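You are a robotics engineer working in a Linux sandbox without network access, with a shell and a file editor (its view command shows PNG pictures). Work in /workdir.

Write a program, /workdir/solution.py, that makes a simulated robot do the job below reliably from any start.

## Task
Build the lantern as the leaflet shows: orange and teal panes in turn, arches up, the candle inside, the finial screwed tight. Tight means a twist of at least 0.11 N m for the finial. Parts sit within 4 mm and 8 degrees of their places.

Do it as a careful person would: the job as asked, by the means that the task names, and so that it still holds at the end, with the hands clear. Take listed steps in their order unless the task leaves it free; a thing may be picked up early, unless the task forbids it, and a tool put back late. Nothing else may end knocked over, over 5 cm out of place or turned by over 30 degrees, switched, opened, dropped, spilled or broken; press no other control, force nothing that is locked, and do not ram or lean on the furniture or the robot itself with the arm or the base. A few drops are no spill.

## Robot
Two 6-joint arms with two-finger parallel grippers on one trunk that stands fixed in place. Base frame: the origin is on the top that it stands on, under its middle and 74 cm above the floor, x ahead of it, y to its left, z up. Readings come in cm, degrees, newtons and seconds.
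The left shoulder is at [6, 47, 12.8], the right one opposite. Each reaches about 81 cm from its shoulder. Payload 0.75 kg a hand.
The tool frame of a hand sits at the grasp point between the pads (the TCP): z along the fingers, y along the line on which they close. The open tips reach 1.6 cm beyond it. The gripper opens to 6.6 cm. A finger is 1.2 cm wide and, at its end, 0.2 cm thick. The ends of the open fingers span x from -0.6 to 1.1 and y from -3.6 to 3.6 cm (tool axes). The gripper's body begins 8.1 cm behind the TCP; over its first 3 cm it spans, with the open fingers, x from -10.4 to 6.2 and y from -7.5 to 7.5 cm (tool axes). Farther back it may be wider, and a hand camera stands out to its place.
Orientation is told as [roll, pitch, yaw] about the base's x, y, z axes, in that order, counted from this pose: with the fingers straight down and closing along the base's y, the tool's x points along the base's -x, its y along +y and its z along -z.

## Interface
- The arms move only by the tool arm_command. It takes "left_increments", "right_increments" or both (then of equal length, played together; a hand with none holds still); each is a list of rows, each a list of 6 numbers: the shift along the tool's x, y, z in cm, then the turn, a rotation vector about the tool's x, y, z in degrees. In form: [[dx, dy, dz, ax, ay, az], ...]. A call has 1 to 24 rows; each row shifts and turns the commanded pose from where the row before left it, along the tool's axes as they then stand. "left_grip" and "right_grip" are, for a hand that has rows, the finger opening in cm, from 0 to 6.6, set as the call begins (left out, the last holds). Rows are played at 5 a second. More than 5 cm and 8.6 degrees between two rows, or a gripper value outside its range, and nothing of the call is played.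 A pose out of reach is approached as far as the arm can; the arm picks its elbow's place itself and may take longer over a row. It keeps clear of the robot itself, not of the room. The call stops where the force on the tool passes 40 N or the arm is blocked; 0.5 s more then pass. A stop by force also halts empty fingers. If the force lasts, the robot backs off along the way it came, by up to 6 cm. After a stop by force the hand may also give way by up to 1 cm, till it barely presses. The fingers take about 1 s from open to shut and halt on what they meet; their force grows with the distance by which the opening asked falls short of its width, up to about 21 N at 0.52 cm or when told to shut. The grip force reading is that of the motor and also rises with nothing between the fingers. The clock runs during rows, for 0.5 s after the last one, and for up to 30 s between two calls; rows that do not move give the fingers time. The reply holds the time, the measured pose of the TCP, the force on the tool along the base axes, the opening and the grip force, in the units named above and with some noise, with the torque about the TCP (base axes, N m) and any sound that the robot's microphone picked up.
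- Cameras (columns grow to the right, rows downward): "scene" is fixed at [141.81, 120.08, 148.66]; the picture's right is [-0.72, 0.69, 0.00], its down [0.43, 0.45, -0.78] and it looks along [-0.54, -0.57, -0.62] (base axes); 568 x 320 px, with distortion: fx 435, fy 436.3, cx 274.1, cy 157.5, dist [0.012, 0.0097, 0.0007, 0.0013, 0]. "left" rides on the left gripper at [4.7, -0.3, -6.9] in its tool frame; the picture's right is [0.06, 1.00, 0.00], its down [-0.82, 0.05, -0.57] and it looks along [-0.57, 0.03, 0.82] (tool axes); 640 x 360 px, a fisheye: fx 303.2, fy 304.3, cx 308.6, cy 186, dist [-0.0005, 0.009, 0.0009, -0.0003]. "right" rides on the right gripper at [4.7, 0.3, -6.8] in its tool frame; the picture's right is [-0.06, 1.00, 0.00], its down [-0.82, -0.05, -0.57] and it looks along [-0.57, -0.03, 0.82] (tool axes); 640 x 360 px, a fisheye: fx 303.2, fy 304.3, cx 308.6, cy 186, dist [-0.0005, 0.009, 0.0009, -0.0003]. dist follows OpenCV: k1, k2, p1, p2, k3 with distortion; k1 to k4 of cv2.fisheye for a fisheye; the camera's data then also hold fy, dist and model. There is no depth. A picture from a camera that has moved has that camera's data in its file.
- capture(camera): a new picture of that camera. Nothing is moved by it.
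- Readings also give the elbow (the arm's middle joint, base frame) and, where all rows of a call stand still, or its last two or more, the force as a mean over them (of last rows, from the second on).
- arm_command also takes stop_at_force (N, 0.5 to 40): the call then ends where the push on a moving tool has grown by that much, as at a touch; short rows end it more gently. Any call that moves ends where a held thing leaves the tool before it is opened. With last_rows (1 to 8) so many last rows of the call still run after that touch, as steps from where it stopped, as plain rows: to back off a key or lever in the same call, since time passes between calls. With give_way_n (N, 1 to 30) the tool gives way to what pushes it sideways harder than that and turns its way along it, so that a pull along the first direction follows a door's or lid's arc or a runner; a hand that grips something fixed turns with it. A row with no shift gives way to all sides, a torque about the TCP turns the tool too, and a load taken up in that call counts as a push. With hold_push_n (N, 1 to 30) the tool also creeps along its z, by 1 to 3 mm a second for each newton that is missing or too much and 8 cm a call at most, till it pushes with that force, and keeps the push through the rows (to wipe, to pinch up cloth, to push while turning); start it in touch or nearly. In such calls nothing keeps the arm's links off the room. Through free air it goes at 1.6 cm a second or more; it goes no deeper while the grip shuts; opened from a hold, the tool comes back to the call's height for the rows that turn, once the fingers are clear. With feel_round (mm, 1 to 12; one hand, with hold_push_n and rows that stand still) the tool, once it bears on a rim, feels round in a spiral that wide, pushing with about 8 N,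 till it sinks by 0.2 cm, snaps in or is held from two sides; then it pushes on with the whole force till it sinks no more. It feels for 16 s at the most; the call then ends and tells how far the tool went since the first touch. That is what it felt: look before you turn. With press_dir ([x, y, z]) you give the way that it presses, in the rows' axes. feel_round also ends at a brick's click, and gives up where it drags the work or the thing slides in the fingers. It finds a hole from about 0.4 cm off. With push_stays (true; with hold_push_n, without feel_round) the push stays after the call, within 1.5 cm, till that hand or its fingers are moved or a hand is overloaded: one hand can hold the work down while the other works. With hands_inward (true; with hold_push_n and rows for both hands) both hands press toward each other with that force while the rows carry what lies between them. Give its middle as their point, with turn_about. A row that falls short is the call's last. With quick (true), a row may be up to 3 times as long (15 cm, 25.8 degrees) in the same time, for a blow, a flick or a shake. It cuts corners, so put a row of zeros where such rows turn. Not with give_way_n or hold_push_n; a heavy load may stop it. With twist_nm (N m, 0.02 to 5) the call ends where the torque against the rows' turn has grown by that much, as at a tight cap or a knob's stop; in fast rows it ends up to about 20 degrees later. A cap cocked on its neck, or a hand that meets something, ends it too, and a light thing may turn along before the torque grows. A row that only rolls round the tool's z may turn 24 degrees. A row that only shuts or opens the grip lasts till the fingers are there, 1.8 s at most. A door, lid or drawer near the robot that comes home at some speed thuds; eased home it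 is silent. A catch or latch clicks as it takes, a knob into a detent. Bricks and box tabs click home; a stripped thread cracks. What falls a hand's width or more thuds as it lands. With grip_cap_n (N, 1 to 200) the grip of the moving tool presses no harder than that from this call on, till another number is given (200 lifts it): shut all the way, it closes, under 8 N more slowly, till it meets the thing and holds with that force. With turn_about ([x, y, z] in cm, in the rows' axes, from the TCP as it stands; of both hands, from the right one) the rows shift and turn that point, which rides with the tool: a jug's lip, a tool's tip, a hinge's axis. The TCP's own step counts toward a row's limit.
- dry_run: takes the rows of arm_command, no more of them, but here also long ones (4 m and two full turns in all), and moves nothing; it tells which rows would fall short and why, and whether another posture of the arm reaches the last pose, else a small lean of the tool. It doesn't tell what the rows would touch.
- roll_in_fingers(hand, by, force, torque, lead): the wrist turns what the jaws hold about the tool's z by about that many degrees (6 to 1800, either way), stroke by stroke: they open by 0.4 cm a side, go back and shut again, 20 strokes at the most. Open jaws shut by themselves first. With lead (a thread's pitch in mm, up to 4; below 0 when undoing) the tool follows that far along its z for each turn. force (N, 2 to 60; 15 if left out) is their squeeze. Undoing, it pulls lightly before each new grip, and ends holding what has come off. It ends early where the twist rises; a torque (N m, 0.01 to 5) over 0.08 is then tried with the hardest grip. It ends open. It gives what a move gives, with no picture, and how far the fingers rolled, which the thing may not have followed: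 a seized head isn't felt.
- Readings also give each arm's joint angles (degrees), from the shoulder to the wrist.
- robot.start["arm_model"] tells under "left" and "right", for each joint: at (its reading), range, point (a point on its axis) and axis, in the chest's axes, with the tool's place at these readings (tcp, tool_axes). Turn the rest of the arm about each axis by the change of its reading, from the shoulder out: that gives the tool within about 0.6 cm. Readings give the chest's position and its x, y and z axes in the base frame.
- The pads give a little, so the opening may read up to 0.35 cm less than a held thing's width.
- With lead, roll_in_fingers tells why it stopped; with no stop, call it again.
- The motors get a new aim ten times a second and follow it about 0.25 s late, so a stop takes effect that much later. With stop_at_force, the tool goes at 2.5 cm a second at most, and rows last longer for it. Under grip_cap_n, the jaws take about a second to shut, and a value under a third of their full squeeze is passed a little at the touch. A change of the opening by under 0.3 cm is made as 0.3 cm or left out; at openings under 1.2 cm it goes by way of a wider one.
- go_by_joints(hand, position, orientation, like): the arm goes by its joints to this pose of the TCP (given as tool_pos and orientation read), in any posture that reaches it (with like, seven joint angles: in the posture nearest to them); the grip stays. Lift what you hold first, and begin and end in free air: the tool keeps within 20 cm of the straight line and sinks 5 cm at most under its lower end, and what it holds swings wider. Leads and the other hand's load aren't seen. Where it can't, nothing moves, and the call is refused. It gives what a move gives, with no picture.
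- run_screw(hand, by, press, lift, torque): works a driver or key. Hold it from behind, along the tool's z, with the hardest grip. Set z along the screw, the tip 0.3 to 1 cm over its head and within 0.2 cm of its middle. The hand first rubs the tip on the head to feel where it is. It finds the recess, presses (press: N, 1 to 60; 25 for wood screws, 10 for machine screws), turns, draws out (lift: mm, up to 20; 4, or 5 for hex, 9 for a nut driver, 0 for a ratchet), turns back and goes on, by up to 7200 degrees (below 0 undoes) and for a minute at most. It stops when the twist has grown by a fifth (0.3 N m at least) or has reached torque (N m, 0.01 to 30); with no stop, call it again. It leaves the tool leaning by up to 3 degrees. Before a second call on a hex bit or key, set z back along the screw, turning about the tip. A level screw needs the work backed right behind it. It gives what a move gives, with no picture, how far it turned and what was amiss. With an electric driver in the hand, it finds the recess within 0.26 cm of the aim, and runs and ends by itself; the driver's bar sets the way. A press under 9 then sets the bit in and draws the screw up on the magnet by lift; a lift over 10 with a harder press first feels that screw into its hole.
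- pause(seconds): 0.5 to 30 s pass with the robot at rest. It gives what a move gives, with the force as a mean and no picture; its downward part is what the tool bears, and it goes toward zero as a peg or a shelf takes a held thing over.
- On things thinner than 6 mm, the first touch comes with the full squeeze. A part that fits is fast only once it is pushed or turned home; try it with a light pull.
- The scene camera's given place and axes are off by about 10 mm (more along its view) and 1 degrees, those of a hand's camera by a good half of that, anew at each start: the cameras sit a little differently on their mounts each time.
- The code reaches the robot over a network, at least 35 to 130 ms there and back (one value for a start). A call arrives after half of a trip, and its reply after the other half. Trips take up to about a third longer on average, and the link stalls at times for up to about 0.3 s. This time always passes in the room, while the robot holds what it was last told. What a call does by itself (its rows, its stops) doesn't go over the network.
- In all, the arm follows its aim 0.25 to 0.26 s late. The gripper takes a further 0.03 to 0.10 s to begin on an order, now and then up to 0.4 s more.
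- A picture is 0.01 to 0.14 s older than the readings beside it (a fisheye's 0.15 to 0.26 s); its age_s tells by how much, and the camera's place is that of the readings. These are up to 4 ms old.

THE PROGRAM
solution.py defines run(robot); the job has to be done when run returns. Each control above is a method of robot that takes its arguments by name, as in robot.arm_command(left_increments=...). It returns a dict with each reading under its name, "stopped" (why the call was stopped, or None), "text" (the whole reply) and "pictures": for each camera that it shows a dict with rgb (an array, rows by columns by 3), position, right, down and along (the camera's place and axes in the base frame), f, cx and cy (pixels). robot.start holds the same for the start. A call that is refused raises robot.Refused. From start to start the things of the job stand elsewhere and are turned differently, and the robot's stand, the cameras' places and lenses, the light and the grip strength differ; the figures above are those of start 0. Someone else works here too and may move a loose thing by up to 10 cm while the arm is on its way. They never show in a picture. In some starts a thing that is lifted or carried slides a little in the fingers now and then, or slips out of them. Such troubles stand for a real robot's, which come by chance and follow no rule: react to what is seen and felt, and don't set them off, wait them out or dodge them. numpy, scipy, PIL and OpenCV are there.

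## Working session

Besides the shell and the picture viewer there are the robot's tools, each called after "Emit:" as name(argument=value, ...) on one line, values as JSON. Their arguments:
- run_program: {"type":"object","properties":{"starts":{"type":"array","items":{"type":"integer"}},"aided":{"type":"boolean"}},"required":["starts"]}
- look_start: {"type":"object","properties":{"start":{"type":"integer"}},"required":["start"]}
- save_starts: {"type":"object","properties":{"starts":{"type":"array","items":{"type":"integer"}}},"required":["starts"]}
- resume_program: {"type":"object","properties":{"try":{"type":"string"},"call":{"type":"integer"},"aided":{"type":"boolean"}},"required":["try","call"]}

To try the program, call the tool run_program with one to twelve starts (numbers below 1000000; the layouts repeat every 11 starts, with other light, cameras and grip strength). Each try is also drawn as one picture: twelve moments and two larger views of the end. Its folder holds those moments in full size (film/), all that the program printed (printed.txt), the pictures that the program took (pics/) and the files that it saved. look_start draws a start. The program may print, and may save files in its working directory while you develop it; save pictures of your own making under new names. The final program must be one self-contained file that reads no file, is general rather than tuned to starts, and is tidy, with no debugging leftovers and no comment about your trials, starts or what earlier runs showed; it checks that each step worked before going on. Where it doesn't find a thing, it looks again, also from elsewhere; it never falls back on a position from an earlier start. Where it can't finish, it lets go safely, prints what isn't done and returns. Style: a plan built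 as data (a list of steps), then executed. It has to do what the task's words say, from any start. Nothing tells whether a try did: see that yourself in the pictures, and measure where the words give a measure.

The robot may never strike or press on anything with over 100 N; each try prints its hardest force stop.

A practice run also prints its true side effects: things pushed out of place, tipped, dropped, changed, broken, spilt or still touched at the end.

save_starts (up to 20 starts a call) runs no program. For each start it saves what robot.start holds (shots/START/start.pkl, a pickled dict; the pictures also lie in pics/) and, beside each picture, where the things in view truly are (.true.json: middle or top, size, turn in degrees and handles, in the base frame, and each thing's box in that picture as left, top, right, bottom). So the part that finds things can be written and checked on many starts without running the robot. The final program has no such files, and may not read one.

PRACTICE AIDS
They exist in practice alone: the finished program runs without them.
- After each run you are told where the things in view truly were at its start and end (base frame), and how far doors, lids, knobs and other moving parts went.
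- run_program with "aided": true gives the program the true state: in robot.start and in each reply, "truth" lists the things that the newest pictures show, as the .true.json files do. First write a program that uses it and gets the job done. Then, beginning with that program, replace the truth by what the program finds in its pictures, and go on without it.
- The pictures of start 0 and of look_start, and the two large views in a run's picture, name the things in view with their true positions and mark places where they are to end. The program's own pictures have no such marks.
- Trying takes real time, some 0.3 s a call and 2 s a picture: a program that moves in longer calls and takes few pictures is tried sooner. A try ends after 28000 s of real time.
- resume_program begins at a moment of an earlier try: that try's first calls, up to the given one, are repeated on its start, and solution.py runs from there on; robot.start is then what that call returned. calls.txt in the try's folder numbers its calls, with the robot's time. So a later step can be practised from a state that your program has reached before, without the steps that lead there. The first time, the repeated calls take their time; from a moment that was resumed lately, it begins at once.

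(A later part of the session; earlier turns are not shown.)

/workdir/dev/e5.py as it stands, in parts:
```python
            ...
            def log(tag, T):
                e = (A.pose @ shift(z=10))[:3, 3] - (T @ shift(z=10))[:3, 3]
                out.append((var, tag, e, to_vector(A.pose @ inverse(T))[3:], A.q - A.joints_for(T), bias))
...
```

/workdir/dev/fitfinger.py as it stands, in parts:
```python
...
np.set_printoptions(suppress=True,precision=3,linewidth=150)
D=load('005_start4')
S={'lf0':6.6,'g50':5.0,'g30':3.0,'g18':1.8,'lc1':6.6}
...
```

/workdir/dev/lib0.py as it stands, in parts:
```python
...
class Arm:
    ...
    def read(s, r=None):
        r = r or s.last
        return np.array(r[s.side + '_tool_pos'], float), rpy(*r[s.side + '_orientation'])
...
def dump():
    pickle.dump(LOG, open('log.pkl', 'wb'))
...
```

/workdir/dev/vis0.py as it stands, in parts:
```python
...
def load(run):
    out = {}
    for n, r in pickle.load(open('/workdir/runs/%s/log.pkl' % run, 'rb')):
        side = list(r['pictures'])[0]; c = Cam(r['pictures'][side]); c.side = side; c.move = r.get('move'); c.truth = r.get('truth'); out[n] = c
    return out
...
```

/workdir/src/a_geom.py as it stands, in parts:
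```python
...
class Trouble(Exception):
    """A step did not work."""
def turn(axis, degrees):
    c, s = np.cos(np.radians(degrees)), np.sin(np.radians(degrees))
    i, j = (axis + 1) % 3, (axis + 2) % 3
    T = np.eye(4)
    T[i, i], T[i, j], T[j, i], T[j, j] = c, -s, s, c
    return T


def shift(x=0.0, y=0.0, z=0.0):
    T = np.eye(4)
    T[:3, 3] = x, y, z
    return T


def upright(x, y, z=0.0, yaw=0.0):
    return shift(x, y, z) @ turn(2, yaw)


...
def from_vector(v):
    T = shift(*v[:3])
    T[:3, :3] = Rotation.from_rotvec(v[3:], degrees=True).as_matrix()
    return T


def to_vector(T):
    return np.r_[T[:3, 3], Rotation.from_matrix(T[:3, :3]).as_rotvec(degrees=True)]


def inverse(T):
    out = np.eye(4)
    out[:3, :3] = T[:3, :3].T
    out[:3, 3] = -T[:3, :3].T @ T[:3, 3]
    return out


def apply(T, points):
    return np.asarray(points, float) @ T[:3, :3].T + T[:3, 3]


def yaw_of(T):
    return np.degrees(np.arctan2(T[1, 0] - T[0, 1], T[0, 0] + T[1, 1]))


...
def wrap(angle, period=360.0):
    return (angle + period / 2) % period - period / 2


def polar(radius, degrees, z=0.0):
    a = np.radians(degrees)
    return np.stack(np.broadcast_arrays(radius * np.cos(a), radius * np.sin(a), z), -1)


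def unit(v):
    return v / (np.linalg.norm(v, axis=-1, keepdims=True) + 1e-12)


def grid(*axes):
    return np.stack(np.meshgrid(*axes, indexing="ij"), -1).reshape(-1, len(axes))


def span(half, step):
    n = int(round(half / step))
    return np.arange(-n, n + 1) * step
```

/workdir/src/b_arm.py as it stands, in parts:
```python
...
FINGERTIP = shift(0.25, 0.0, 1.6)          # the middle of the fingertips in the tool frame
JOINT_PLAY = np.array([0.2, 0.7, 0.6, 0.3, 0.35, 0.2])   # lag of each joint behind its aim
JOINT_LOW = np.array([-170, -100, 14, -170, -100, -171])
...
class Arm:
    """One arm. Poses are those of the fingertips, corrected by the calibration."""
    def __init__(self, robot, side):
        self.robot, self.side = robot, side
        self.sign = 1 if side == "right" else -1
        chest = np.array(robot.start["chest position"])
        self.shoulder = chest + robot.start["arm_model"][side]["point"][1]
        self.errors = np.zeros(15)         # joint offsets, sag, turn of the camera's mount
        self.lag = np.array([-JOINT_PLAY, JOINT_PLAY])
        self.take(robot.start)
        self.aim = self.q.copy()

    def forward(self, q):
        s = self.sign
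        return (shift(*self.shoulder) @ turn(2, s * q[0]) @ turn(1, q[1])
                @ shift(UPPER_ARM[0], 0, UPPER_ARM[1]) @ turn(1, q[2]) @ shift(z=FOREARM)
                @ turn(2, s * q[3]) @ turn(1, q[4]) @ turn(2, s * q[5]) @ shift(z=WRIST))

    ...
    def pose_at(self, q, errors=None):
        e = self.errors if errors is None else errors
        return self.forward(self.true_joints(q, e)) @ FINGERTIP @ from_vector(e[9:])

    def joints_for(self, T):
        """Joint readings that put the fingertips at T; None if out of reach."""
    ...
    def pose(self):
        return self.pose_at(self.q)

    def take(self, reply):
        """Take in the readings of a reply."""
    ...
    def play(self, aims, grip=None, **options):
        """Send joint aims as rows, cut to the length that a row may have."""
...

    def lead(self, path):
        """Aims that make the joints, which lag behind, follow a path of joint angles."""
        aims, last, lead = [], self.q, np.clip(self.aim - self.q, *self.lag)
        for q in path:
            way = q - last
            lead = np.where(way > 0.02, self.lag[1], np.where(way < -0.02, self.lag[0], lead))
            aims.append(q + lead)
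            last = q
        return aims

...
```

```bash
cd /workdir
python3 - <<'EOF'
s=open('/workdir/src/b_arm.py').read()
s=s.replace("JOINT_PLAY = np.array([0.2, 0.7, 0.6, 0.3, 0.35, 0.2]) ","JOINT_PLAY = np.array([0.12, 0.6, 0.4, 0.2, 0.25, 0.15]) ")
s=s.replace("        self.lag = np.array([-JOINT_PLAY, JOINT_PLAY])\n","")
s=s.replace("""        self.aim = self.q.copy()

    def forward""","""        self.aim = self.q.copy()
        picture = robot.start["pictures"][side]
        eye = shift(*picture["position"])
        eye[:3, :3] = Rotation.from_matrix(np.c_[picture["right"], picture["down"], picture["along"]]).as_matrix()
        self.eye = inverse(self.pose) @ eye   # the camera, seen from the fingertips

    def forward""")
s=s[:s.index("    def lead(")]+'''    def need(self, T):
        q = self.joints_for(T)
        if q is None:
            raise Trouble("a place is out of the %s arm's reach" % self.side)
        return q

    def follow(self, path, learn=0.0, still=0, **options):
        """Follow a path of joint angles, leading each joint by its lag.

        With learn, that share of the error at the end corrects the aim (in free air only).
        """
        aims, last, lead = [], self.q, np.zeros(6)
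        for q in path:
            lead = np.clip(lead + q - last, -JOINT_PLAY, JOINT_PLAY)
            aims.append(q + lead)
            last = q
        done = self.play(aims + aims[-1:] * still, **options)
        if done and learn:
            miss = last - self.q
            small = np.clip(miss, -JOINT_PLAY - 0.3, JOINT_PLAY + 0.3)
            self.aim = self.aim - learn * small - 0.9 * (miss - small)
        return done

    def line(self, T, start=None, pace=3.0):
        """Joint angles along the straight line to T, eased at both ends."""
        A = self.pose if start is None else start
        way, spin = T[:3, 3] - A[:3, 3], to_vector(inverse(A) @ T)[3:]
        n = int(max(np.linalg.norm(way) / pace, np.linalg.norm(spin) / (2 * pace))) + 1
        share = np.linspace(0, 1, n + 1)[1:] if n < 2 else (1 - np.cos(np.linspace(0, np.pi, n + 2)[1:])) / 2
        return [self.need(shift(*(way * s)) @ A @ from_vector(np.r_[0, 0, 0, spin * s])) for s in share]

    def move(self, T, pace=3.0, learn=0.3, **options):
        return self.follow(self.line(T, pace=pace), learn, **options)

    def settle(self, T, point=(0, 0, 0), across=0.06, along=0.25, tries=8):
        """Move till a point that rides with the hand is where pose T has it."""
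        for _ in range(tries):
            self.move(T)
            miss = apply(self.pose, point) - apply(T, point)
            if np.hypot(*miss[:2]) < across and abs(miss[2]) < along:
                break
        return miss

    def grip(self, width, rows=1, **options):
        self.play([self.aim] * rows, grip=width, **options)
        return self.width


'''
open('/workdir/src/b_arm.py','w').write(s)
EOF
cat > src/c_shape.py <<'EOF'
# ----------------------------------------------------------------------------
# Shapes: edges (point and direction) to match, and convex solids that hide edges
# ----------------------------------------------------------------------------


def segment(a, b, step=0.4, trim=0.15):
    a, b = np.asarray(a, float), np.asarray(b, float)
    length = np.linalg.norm(b - a)
    t = np.linspace(trim / length, 1 - trim / length, max(2, int(length / step)))[:, None]
    return np.hstack([a + t * (b - a), np.tile((b - a) / length, (len(t), 1))])


def arc(radius, z, first=0, last=360, step=0.4):
    n = max(2, int(np.radians(last - first) * radius / step))
    a = first + (last - first) * (np.arange(n) + 0.5) / n
    return np.hstack([polar(radius, a, z), polar(1, a + 90)])


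def outline(corners, step=0.4, trim=0.15):
    return np.vstack([segment(a, b, step, trim) for a, b in zip(corners, np.roll(corners, -1, 0))])


def faces(lower, upper):
    """The planes (outward normal, distance) of the convex solid between two polygons."""
    lower, upper = np.asarray(lower, float), np.asarray(upper, float)
    normals = np.cross(np.roll(lower, -1, 0) - lower + np.roll(upper, -1, 0) - upper, upper - lower)
    normals = unit(np.vstack([normals, [[0, 0, 1], [0, 0, 1]]]))
    points = np.vstack([lower, lower[:1], upper[:1]])
    normals *= np.sign(np.sum(normals * (points - (lower + upper).mean(0) / 2), 1))[:, None]
    return np.c_[normals, np.sum(normals * points, 1)]


def rectangle(x, y, z):
    return np.array([[x, y, z], [-x, y, z], [-x, -y, z], [x, -y, z]], float)


def hexagon(radius, z):
    return polar(radius, np.arange(6) * 60.0, z)


def moved_edges(T, edges):
    return np.hstack([apply(T, edges[:, :3]), edges[:, 3:] @ T[:3, :3].T])


def moved_solids(T, solids, grow=0.0):
    out = []
    for planes in solids:
        normals = planes[:, :3] @ T[:3, :3].T
        out.append(np.c_[normals, planes[:, 3] + normals @ T[:3, 3] + grow])
    return out


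def hidden(points, eye, solids):
    """Which points one of the solids hides from the eye."""
    out = np.zeros(len(points), bool)
    for planes in solids:
        a = points @ planes[:, :3].T - planes[:, 3]
        b = planes[:, :3] @ eye - planes[:, 3]
        t = a / np.where(np.abs(a - b) < 1e-9, 1e-9, a - b)
        enter = np.where((a > 0) & (b <= 0), t, 0).max(1)
        leave = np.where((a <= 0) & (b > 0), t, 1).min(1)
        out |= (enter < leave) & ~((a > 0) & (b > 0)).any(1)
    return out


class Shape:
    def __init__(self):
        self.lines, self.cones, self.solids = np.zeros((0, 6)), [], []

    def draw(self, *edges):
        self.lines = np.vstack([self.lines, *edges])
        return self

    def prism(self, lower, upper, step=0.5, rims=(True, True), ribs=True):
        self.solids.append(faces(lower, upper))
        self.draw(*[outline(np.asarray(p), step) for p, on in zip((lower, upper), rims) if on])
        return self.draw(*[segment(a, b, step, 0.1) for a, b in zip(lower, upper) if ribs])

    def cone(self, r0, z0, r1, z1, step=0.4, rims=(True, True), sides=True):
        around = np.arange(16) * 22.5
        self.solids.append(faces(polar(r0, around, z0), polar(r1, around, z1)))
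        if sides:
            self.cones.append((np.eye(4), r0, z0, r1, z1, step))
        return self.draw(*[arc(r, z, step=step) for r, z, on in zip((r0, r1), (z0, z1), rims) if on])

    def add(self, other, T=np.eye(4)):
        self.cones += [(T @ cone[0], *cone[1:]) for cone in other.cones]
        self.solids += moved_solids(T, other.solids)
        return self.draw(moved_edges(T, other.lines))

    def edges(self, eye):
        """The edges and outlines that the eye (in the shape's frame) can see."""
        parts = [self.lines]
        for T, r0, z0, r1, z1, step in self.cones:
            e = apply(inverse(T), eye)
            c = (r0 + (r1 - r0) / (z1 - z0) * (e[2] - z0)) / (np.hypot(e[0], e[1]) + 1e-9)
            for side in (-1, 1) if abs(c) < 0.98 else ():
                a = np.degrees(np.arctan2(e[1], e[0]) + side * np.arccos(c))
                parts.append(moved_edges(T, segment(polar(r0, a, z0), polar(r1, a, z1), step, 0.1)))
        edges = np.vstack(parts)
        return edges[~hidden(edges[:, :3], eye, moved_solids(np.eye(4), self.solids, -0.04))]


def finger_shape(width):
    """Both fingers, in the frame of the fingertips."""
    shape = Shape()
    for side in (-1, 1):
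        def cut(depth, outer):
            x, inner = 0.52 + 0.376 * depth, width / 2 + 0.094 * depth
            return np.array([[x, inner, -depth], [-x, inner, -depth],
                             [-x, width / 2 + outer, -depth], [x, width / 2 + outer, -depth]]) * [1, side, 1]
        tip, root = cut(0, 0.001), cut(3, 1.42)
        shape.draw(segment(tip[0], tip[1], 0.1, 0.2), segment(tip[3], root[3], 0.25, 0.3),
                   segment(tip[1], root[1], 0.25, 0.3))
        shape.solids += [faces(tip, cut(7, 3.3)), faces(cut(4.1, 3.0), cut(7, 7.0))]
    return shape


EOF
cat > src/e_view.py <<'EOF'
# ----------------------------------------------------------------------------
# Pictures of the hand cameras, and fitting shapes to them
# ----------------------------------------------------------------------------


def sample(image, uv):
    uv = np.asarray(uv, np.float32)
    flat = uv.reshape(-1, 2)
    padded = np.vstack([flat, np.zeros((-len(flat) % 1024, 2), np.float32)]).reshape(-1, 1024, 2)
    out = cv2.remap(image, padded, None, cv2.INTER_LINEAR, borderMode=cv2.BORDER_REPLICATE)
    return out.reshape((-1,) + image.shape[2:])[:len(flat)].reshape(uv.shape[:-1] + image.shape[2:])


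class Fit:
    """A fitted pose, the share of its edges that were found, and how well they pin it."""

    def __init__(self, pose, share, count, information):
        self.pose, self.share, self.count, self.information = pose, share, count, information


class View:
    def __init__(self, picture, arm):
        self.rgb, self.arm, self.q, self.width = picture["rgb"], arm, arm.q.copy(), arm.width
        self.focal = np.array([picture["f"], picture["fy"]])
        self.centre = np.array([picture["cx"], picture["cy"]])
        self.dist = np.array(picture["dist"], float)
        self.size = np.array(self.rgb.shape[1::-1])
        self.image = cv2.GaussianBlur(12 * np.sqrt(self.rgb.astype(np.float32) + 4), (0, 0), 0.7)
        self.locate()

    def locate(self):
        """Place the camera by the arm's calibration."""
        self.hand = self.arm.pose_at(self.q)
        self.camera = self.hand @ self.arm.eye
        self.eye = self.camera[:3, 3]
        self.fingers = moved_solids(self.hand, finger_shape(self.width).solids, 0.1)

    def project(self, points):
        c = (np.asarray(points, float) - self.eye) @ self.camera[:3, :3]
        r = np.hypot(c[..., 0], c[..., 1]) + 1e-12
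        t = np.arctan2(r, c[..., 2])
        bent = t * np.polyval(np.r_[self.dist[::-1], 1], t * t)
        return self.centre + self.focal * c[..., :2] * (bent / r)[..., None]

    def inside(self, uv, border=4):
        return (np.all((uv > border) & (uv < self.size - border), -1)
                & (np.linalg.norm((uv - self.centre) / self.focal, axis=-1) < 1.02))

    def visible(self, shape, T, blockers):
        edges = shape.edges(apply(inverse(T), self.eye))
        points = apply(T, edges[:, :3])
        return edges[self.inside(self.project(points)) & ~hidden(points, self.eye, blockers)]

    def crossing(self, edges):
        """Where edges lie in the picture, and the directions along and across them."""
        uv = self.project(edges[:, :3])
        along = unit(self.project(edges[:, :3] + 0.01 * edges[:, 3:]) - uv)
        return uv, along, along[:, ::-1] * [-1, 1]

    def find_edges(self, edges, reach):
        """The nearest clear edge of the picture across each given one, within reach pixels."""
        uv, along, across = self.crossing(edges)
        s = span(reach + 1, 0.5)
        line = uv[:, None] + s[:, None] * across[:, None]
        profile = sum(sample(self.image, line + k * along[:, None]) for k in (-1, 0, 1)) / 3
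        slope = np.linalg.norm(profile[:, 2:] - profile[:, :-2], axis=2) / np.sqrt(3)
        s, middle = s[2:-2], slope[:, 1:-1]
        peaks = (middle >= slope[:, :-2]) & (middle >= slope[:, 2:]) & (middle > 2.0)
        merit = peaks * np.minimum(middle, 10) * np.exp(-(s / reach) ** 2)
        i, k = merit.argmax(1), np.arange(len(edges))
        a, b, c = slope[k, i], slope[k, i + 1], slope[k, i + 2]
        offset = s[i] + np.clip(0.25 * (a - c) / np.minimum(a - 2 * b + c, -1e-6), -0.25, 0.25)
        return uv + offset[:, None] * across, across, merit.max(1) > 0

    def fit(self, shape, T, sigma, blockers=(), reaches=(5, 3, 2, 2), prior=None):
        """Fit a shape's pose; sigma tells how far (cm, degrees, in its frame) it may be from the prior."""
        prior = T if prior is None else prior
        stiffness = 1 / np.maximum(np.asarray(sigma, float), 1e-4) ** 2
        blockers = self.fingers + list(blockers)
        for reach in reaches:
            edges = self.visible(shape, T, blockers)
            if len(edges) < 8:
                return Fit(prior, 0.0, 0, np.zeros((6, 6)))
            found, across, ok = self.find_edges(moved_edges(T, edges), reach)
            for _ in range(3):
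                points = apply(T, edges[:, :3])
                uv = self.project(points)
                miss = np.sum((found - uv) * across, 1)
                pull = np.stack([np.sum((self.project(points + 0.01 * T[:3, k]) - uv) * across, 1) / 0.01
                                 for k in range(3)], 1)
                J = np.hstack([pull, np.radians(np.cross(edges[:, :3], pull))])
                weight = ok / (1 + (miss / (0.25 * reach)) ** 2) / (0.5 * reach) ** 2
                information = J.T @ (J * weight[:, None])
                away = to_vector(inverse(prior) @ T)
                T = T @ from_vector(np.linalg.solve(information + np.diag(stiffness),
                                                    J.T @ (weight * miss) - stiffness * away))
        good = ok & (np.abs(miss) < 0.9)
        return Fit(T, good.mean(), int(good.sum()), information)

    def sweep(self, shape, T, offsets, blockers=(), blur=1.5, points=160):
        """Rate many small changes of a pose (rows of 6) by the edges under the shape."""
        edges = self.visible(shape, T, self.fingers + list(blockers))
        if len(edges) < 8:
            return np.zeros(len(offsets))
        edges = edges[::max(1, len(edges) // points)]
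        gx, gy = (cv2.Sobel(self.image, cv2.CV_32F, 1 - k, k, scale=1 / 8) for k in (0, 1))
        xx, yy, xy = (gx * gx).mean(2), (gy * gy).mean(2), (gx * gy).mean(2)
        field = cv2.GaussianBlur(np.dstack([xx - yy, 2 * xy]) / (xx + yy + 9)[..., None], (0, 0), blur)
        across = self.crossing(moved_edges(T, edges))[2]
        doubled = np.c_[across[:, 0] ** 2 - across[:, 1] ** 2, 2 * across[:, 0] * across[:, 1]]
        turns = Rotation.from_rotvec(offsets[:, 3:], degrees=True).as_matrix()
        places = edges[:, :3] @ turns.transpose(0, 2, 1) + offsets[:, None, :3]
        return np.sum(sample(field, self.project(apply(T, places))) * doubled, 2).mean(1)

    def search(self, shape, T, offsets, sigma, blockers=(), blur=1.5, keep=3):
        """Sweep, then fit from the best few places."""
        rating, fits = self.sweep(shape, T, offsets, blockers, blur), []
        steps = np.array([np.diff(np.unique(c)).min() if np.ptp(c) else 1 for c in offsets.T])
        for _ in range(keep):
            best = offsets[rating.argmax()]
            fits.append(self.fit(shape, T @ from_vector(best), sigma, blockers))
            rating[np.all(np.abs(offsets - best) < 2.5 * steps, 1)] = -1
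        return max(fits, key=lambda f: f.count * f.share)


def changes(x=(0, 1), y=(0, 1), z=(0, 1), roll=(0, 1), pitch=(0, 1), yaw=(0, 1)):
    """All combinations of changes of a pose, each given as (half range, step)."""
    return grid(*[span(*r) for r in (x, y, z, roll, pitch, yaw)])


EOF
cat > src/d_parts.py <<'EOF'
# ----------------------------------------------------------------------------
# The parts of the kit
# ----------------------------------------------------------------------------

SOCKET_RADIUS, SOCKET_TOP = 6.5, 2.6


def base_shape():
    sixth = Shape().cone(1.35, 0.9, 1.35, SOCKET_TOP, rims=(False, False), sides=False)
    sixth.draw(arc(1.35, SOCKET_TOP, -100, 100, 0.35),
               outline(polar(0.82, np.array([180, 300, 60]), SOCKET_TOP), 0.35, 0.3))
    wall = Shape().prism(rectangle(0.46, 3.25, 0.9), rectangle(0.46, 3.25, SOCKET_TOP), rims=(False, False), ribs=False)
    wall.draw(*[segment([x, -1.8, SOCKET_TOP], [x, 1.8, SOCKET_TOP]) for x in (-0.46, 0.46)])
    shape = Shape().prism(hexagon(9, 0), hexagon(9, 0.6), 0.55)
    for k in range(6):
        shape.add(sixth, turn(2, 60 * k) @ shift(SOCKET_RADIUS))
        shape.add(wall, turn(2, 60 * k + 30) @ shift(SOCKET_RADIUS * np.cos(np.pi / 6)))
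    return shape.draw(arc(2.41, 2.27, step=0.5), arc(1.99, 2.27, step=0.5))


BASE = base_shape()


EOF
cat > dev/off.py <<'EOF'
import glob, pickle, copy, json, sys, os
for _f in sorted(glob.glob('/workdir/src/[a-y]_*.py')): exec(compile(open(_f).read(), _f, 'exec'))
np.set_printoptions(suppress=True, precision=3, linewidth=160)
class FakeRobot:
    def __init__(s, start): s.start = start
def shots(n): return pickle.load(open('/workdir/shots/%d/start.pkl' % n, 'rb'))
def old_views(run, start):
    rb = FakeRobot(shots(start)); arms = {s: Arm(rb, s) for s in ('left', 'right')}; V = {}
    for n, r in pickle.load(open('/workdir/runs/%s/log.pkl' % run, 'rb')):
        side = list(r['pictures'])[0]; arms[side].take(r['move']); V[n] = View(r['pictures'][side], arms[side]); V[n].truth = r.get('truth')
    return arms, V
def overlay(v, items, sc=2, crop=None, gamma=0.7, blockers=None):
    im = cv2.resize(np.clip(255 * (v.rgb[:, :, ::-1] / 255.) ** gamma, 0, 255).astype(np.uint8), None, fx=sc, fy=sc, interpolation=cv2.INTER_CUBIC)
    allp = []
    for (shape, T), col in zip(items, [(0, 255, 0), (255, 0, 255), (255, 255, 0), (0, 0, 255)] * 9):
        E = v.visible(shape, T, v.fingers if blockers is None else blockers); uv = v.project(apply(T, E[:, :3])); allp.append(uv)
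        for u in uv: cv2.circle(im, tuple(int(x) for x in ((u + .5) * sc - .5) * 16), 13, col, -1, cv2.LINE_AA, 4)
    if crop is not None:
        if len(crop) == 2:
            c = (np.vstack(allp).min(0) + np.vstack(allp).max(0)) / 2 if len(np.vstack(allp)) else np.array([320, 180])
            x0 = int(np.clip(c[0] - crop[0] / 2, 0, 640 - crop[0])); y0 = int(np.clip(c[1] - crop[1] / 2, 0, 360 - crop[1])); crop = (x0, y0, x0 + crop[0], y0 + crop[1])
        im = im[int(crop[1] * sc):int(crop[1] * sc) + int((crop[3] - crop[1]) * sc), int(crop[0] * sc):int(crop[0] * sc) + int((crop[2] - crop[0]) * sc)]
    return im
def sheet(ims, cols, path='/workdir/tmp/m.png'):
    h = max(i.shape[0] for i in ims); w = max(i.shape[1] for i in ims)
    ims = [cv2.copyMakeBorder(i, 0, h - i.shape[0], 0, w - i.shape[1], 0) for i in ims]
    while len(ims) % cols: ims.append(np.zeros_like(ims[0]))
    cv2.imwrite(path, np.vstack([np.hstack(ims[i:i + cols]) for i in range(0, len(ims), cols)]))
EOF
cat > src/f_calib.py <<'EOF'
# ----------------------------------------------------------------------------
# Calibration: the camera against the fingertips, and the joints against the lantern's base
# ----------------------------------------------------------------------------


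def calibrate_eye(arm, views):
    """Find the fingertips in the pictures, and so the camera's place on the hand."""
    fits = []
    for view in views:
        shape, view.fingers = finger_shape(view.width), []
        shape.solids = []
        offsets = changes((1.0, 0.06), (1.0, 0.06), (1.8, 0.1))
        offsets[:, :3] = offsets[:, :3] @ (arm.eye[:3, :3] @ turn(2, 0)[:3, :3]).T
        if not fits:
            start = view.hand @ from_vector(offsets[view.sweep(shape, view.hand, offsets).argmax()])
        else:
            start = view.hand @ shift(*max(fits)[1:])
        fit = view.fit(shape, start, [1, 1, 1, 0.01, 0.01, 0.01], reaches=(4, 3, 2, 2))
        fits.append((fit.share, *(inverse(view.hand) @ fit.pose)[:3, 3]))
    good = [f[1:] for f in fits if f[0] > 0.8]
    if good:
        arm.eye = shift(*-np.median(good, 0)) @ arm.eye
    for view in views:
        view.locate()
    return fits


ERROR_SIGMA = np.r_[[1.5] * 6, [0.7] * 3, [0.15] * 3, [0.6] * 3]


def calibrate_joints(sightings):
    """Fit the arms' errors to sightings (view, name, fit) of things that stand still on the table."""
    arms = list({view.arm.side: view.arm for view, _, _ in sightings}.values())
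    places = {name: upright(*fit.pose[:2, 3], 0, yaw_of(fit.pose)) for _, name, fit in sightings}
    names, terms = list(places), []
    for view, name, fit in sightings:
        spread = np.linalg.inv(fit.information + 1e-4 * np.eye(6)) + np.diag([0.06] * 3 + [0.15] * 3) ** 2
        terms.append((view, name, inverse(view.hand) @ fit.pose, np.linalg.cholesky(np.linalg.inv(spread)).T))

    def unpack(x):
        errors = {arm.side: x[15 * k:15 * k + 15] for k, arm in enumerate(arms)}
        moves = x[15 * len(arms):].reshape(-1, 3)
        return errors, {name: places[name] @ upright(m[0], m[1], 0, m[2]) for name, m in zip(names, moves)}

    def misses(x):
        errors, poses = unpack(x)
        out = [e / ERROR_SIGMA for e in errors.values()]
        for view, name, seen, weight in terms:
            miss = to_vector(inverse(view.arm.pose_at(view.q, errors[view.arm.side]) @ seen) @ poses[name])
            miss[5] = wrap(miss[5], 60)
            out.append(weight @ miss)
        return np.concatenate(out)

    x = np.r_[np.concatenate([arm.errors for arm in arms]), np.zeros(3 * len(names))]
    x = least_squares(misses, x, max_nfev=6).x
    result = least_squares(misses, x, loss="soft_l1", f_scale=2.0, max_nfev=10)
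    errors, poses = unpack(result.x)
    for arm in arms:
        arm.errors = errors[arm.side]
    for view, _, _ in sightings:
        view.locate()
    return poses, result


EOF
cat > tmp/t.py <<'EOF'
exec(open('dev/off.py').read())
import time
arms,V=old_views('005_start4',4)
for s,ns in (('left',['lf0','lc1','lc0','lb01','g30']),('right',['rr01','rr00','rb01','rb05'])):
    t=time.time();print(np.array(calibrate_eye(arms[s],[V[n] for n in ns])),arms[s].eye[:3,3],time.time()-t)
for v in V.values(): v.locate()
S=[];t=time.time()
for n in V:
    if n[1]=='b':
        f=V[n].search(BASE,upright(19.5,3.9,0,-113),changes((2,.2),(2,.2),(1.2,.4),yaw=(4,2)),[2,2,2,4,4,4],blur=2.5)
        print(n,round(f.share,2),f.count,end='; ');S.append((V[n],'base',f))
print(time.time()-t)
P,r=calibrate_joints(S);print(time.time()-t,to_vector(P['base']),[a.errors for a in arms.values()],np.std(r.fun[30:].reshape(-1,6),0))
pickle.dump({s:(a.errors,a.eye) for s,a in arms.items()},open('tmp/cal4.pkl','wb'))
ims=[]
for n in ['lb01','rb05','g30']:
    v=V[n];Y,X=np.mgrid[0:360:3,0:640:3];d=np.stack([X,Y],-1).reshape(-1,2);nn=(d-v.centre)/v.focal;th=np.linalg.norm(nn,axis=1)
    Pt=apply(v.camera,30*np.c_[nn*(np.sin(th)/th)[:,None],np.cos(th)]);h=hidden(Pt,v.eye,v.fingers)
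    fs=finger_shape(v.width);fs.solids=[]
    im=overlay(v,[(fs,v.hand)],1,blockers=[]);im[d[h,1],d[h,0]]=(0,0,255);ims.append(im)
sheet(ims,2)
EOF
python3 tmp/t.py
```

```text
[[ 0.611  0.437 -0.256 -0.837]
 [ 0.611  0.434 -0.255 -0.835]
 [ 0.611  0.432 -0.255 -0.834]
 [ 0.611  0.445 -0.248 -0.81 ]
 [ 0.556  0.435 -0.256 -0.839]] [ 4.422 -0.357 -8.405] 1.2124338150024414
[[ 0.625 -0.618  0.178  0.463]
 [ 0.556 -0.611  0.176  0.478]
 [ 0.597 -0.586  0.181  0.51 ]
 [ 0.556 -0.595  0.18   0.492]] [ 4.471  0.294 -8.517] 0.6739988327026367
rb00 0.93 298; rb01 0.95 411; rb02 0.87 241; rb03 0.91 311; rb04 0.92 278; rb05 0.95 396; rb07 0.89 298; rb08 0.91 269; rb09 0.92 367; rb11 0.89 295; rb12 0.87 259; rb13 0.93 372; rb14 0.87 219; rb15 0.71 231; lb00 0.95 250; lb01 0.92 379; lb02 0.98 261; lb03 0.89 366; lb04 0.96 267; lb05 0.95 391; lb06 0.9 253; lb07 0.93 361; 20.90641975402832
22.138341903686523 [  19.948    4.055    0.      -0.      -0.    -112.942] [array([-1.458,  0.002,  0.56 ,  2.1  , -0.608, -0.933,  0.047,  0.409, -0.385, -0.285,  0.276,  0.27 , -0.323, -0.478,  0.129]), array([-0.467, -0.113,  0.069,  1.611, -1.704, -1.998,  0.065,  0.132,  0.065,  0.746, -0.167, -0.495, -0.184,  0.303, -0.243])] [0.462 0.624 0.492 0.68  0.502 0.441]
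```

View /workdir/tmp/m.png

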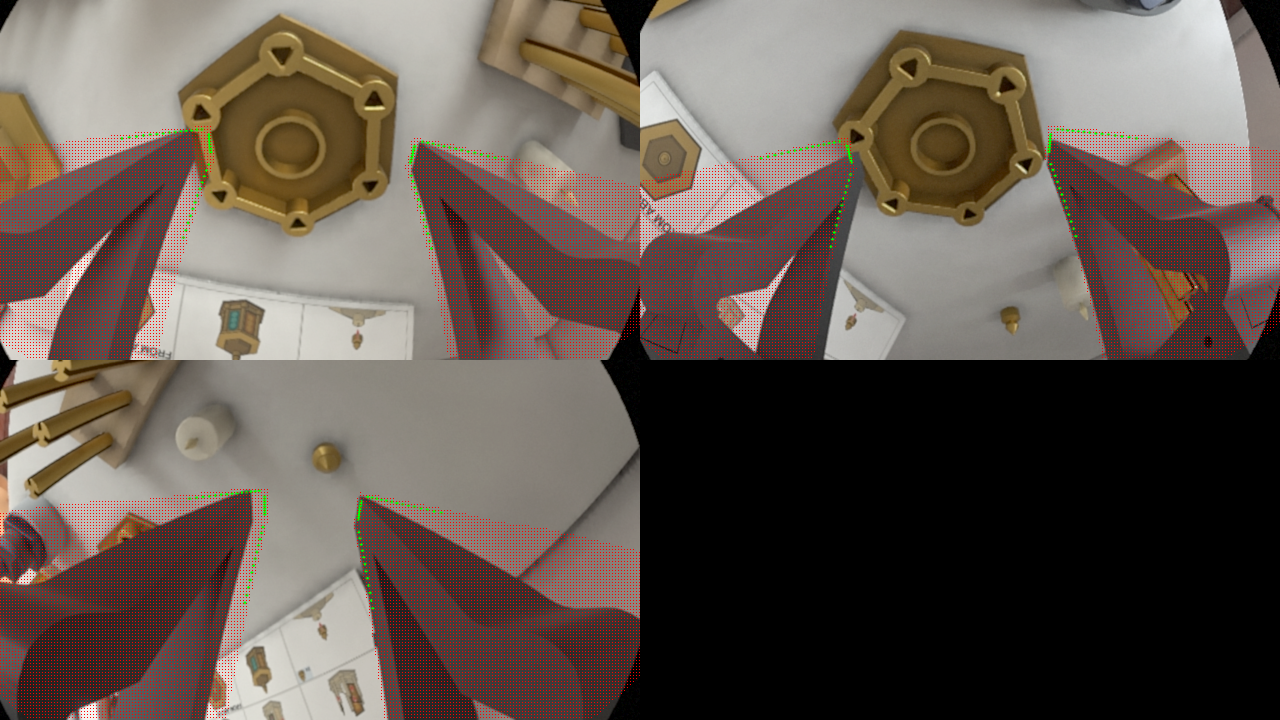

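```bash
cd /workdir && ls -la . src dev tmp runs | head -120
```

```text
.:
total 52
drwxr-xr-x  9 agent agent 4096 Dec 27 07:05 .
drwxr-xr-x 22 root  root  4096 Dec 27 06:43 ..
drwxr-xr-x  2 agent agent 4096 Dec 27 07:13 dev
drwxr-xr-x  2 agent agent 4096 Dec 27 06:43 pics
drwxr-xr-x 12 agent agent 4096 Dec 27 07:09 runs
drwxr-xr-x 13 agent agent 4096 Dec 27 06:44 shots
-rw-r--r--  1 agent agent 9334 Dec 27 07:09 solution.py
drwxr-xr-x  2 agent agent 4096 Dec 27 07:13 src
drwxr-xr-x  3 agent agent 4096 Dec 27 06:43 start0
drwxr-xr-x  2 agent agent 4096 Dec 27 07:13 tmp

dev:
total 68
drwxr-xr-x 2 agent agent 4096 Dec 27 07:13 .
drwxr-xr-x 9 agent agent 4096 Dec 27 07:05 ..
-rw-r--r-- 1 agent agent 1483 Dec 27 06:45 e1.py
-rw-r--r-- 1 agent agent 2051 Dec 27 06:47 e2.py
-rw-r--r-- 1 agent agent 2123 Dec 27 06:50 e3.py
-rw-r--r-- 1 agent agent 1238 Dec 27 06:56 e4.py
-rw-r--r-- 1 agent agent 1355 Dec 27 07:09 e5.py
-rw-r--r-- 1 agent agent  917 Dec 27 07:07 e6.py
-rw-r--r-- 1 agent agent 3517 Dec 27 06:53 fitbase.py
-rw-r--r-- 1 agent agent 2342 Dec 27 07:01 fitfinger.py
-rw-r--r-- 1 agent agent  889 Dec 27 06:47 kin_test.py
-rw-r--r-- 1 agent agent 3751 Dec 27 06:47 lib0.py
-rw-r--r-- 1 agent agent  803 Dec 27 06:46 mont.py
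-rw-r--r-- 1 agent agent 2148 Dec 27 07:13 off.py
-rw-r--r-- 1 agent agent  914 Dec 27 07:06 plot.py
-rw-r--r-- 1 agent agent 5152 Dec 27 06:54 vis0.py

runs:
total 48
drwxr-xr-x 12 agent agent 4096 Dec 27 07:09 .
drwxr-xr-x  9 agent agent 4096 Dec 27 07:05 ..
drwxr-xr-x  3 agent agent 4096 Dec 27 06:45 002_start1
drwxr-xr-x  4 agent agent 4096 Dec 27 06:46 003_start4
drwxr-xr-x  4 agent agent 4096 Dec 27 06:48 004_start4
drwxr-xr-x  4 agent agent 4096 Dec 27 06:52 005_start4
drwxr-xr-x  4 agent agent 4096 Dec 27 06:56 006_start4
drwxr-xr-x  4 agent agent 4096 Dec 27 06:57 007_start4
drwxr-xr-x  4 agent agent 4096 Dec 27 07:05 008_start4
drwxr-xr-x  4 agent agent 4096 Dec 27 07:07 009_start4
drwxr-xr-x  4 agent agent 4096 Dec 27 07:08 010_start4
drwxr-xr-x  4 agent agent 4096 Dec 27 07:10 011_start4

src:
total 44
drwxr-xr-x 2 agent agent 4096 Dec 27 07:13 .
drwxr-xr-x 9 agent agent 4096 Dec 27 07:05 ..
-rw-r--r-- 1 agent agent 2090 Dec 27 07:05 a_geom.py
-rw-r--r-- 1 agent agent 7156 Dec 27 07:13 b_arm.py
-rw-r--r-- 1 agent agent 5002 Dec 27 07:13 c_shape.py
-rw-r--r-- 1 agent agent 1024 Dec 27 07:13 d_parts.py
-rw-r--r-- 1 agent agent 7011 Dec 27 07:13 e_view.py
-rw-r--r-- 1 agent agent 2872 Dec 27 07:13 f_calib.py

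tmp:
total 3984
drwxr-xr-x 2 agent agent    4096 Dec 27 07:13 .
drwxr-xr-x 9 agent agent    4096 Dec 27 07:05 ..
-rw-r--r-- 1 agent agent    3796 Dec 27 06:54 basecams.pkl
-rw-r--r-- 1 agent agent     761 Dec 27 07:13 cal4.pkl
-rw-r--r-- 1 agent agent 1044561 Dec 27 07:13 m.png
-rw-r--r-- 1 agent agent 3009824 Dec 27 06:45 scenes.png
-rw-r--r-- 1 agent agent    1211 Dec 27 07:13 t.py
```

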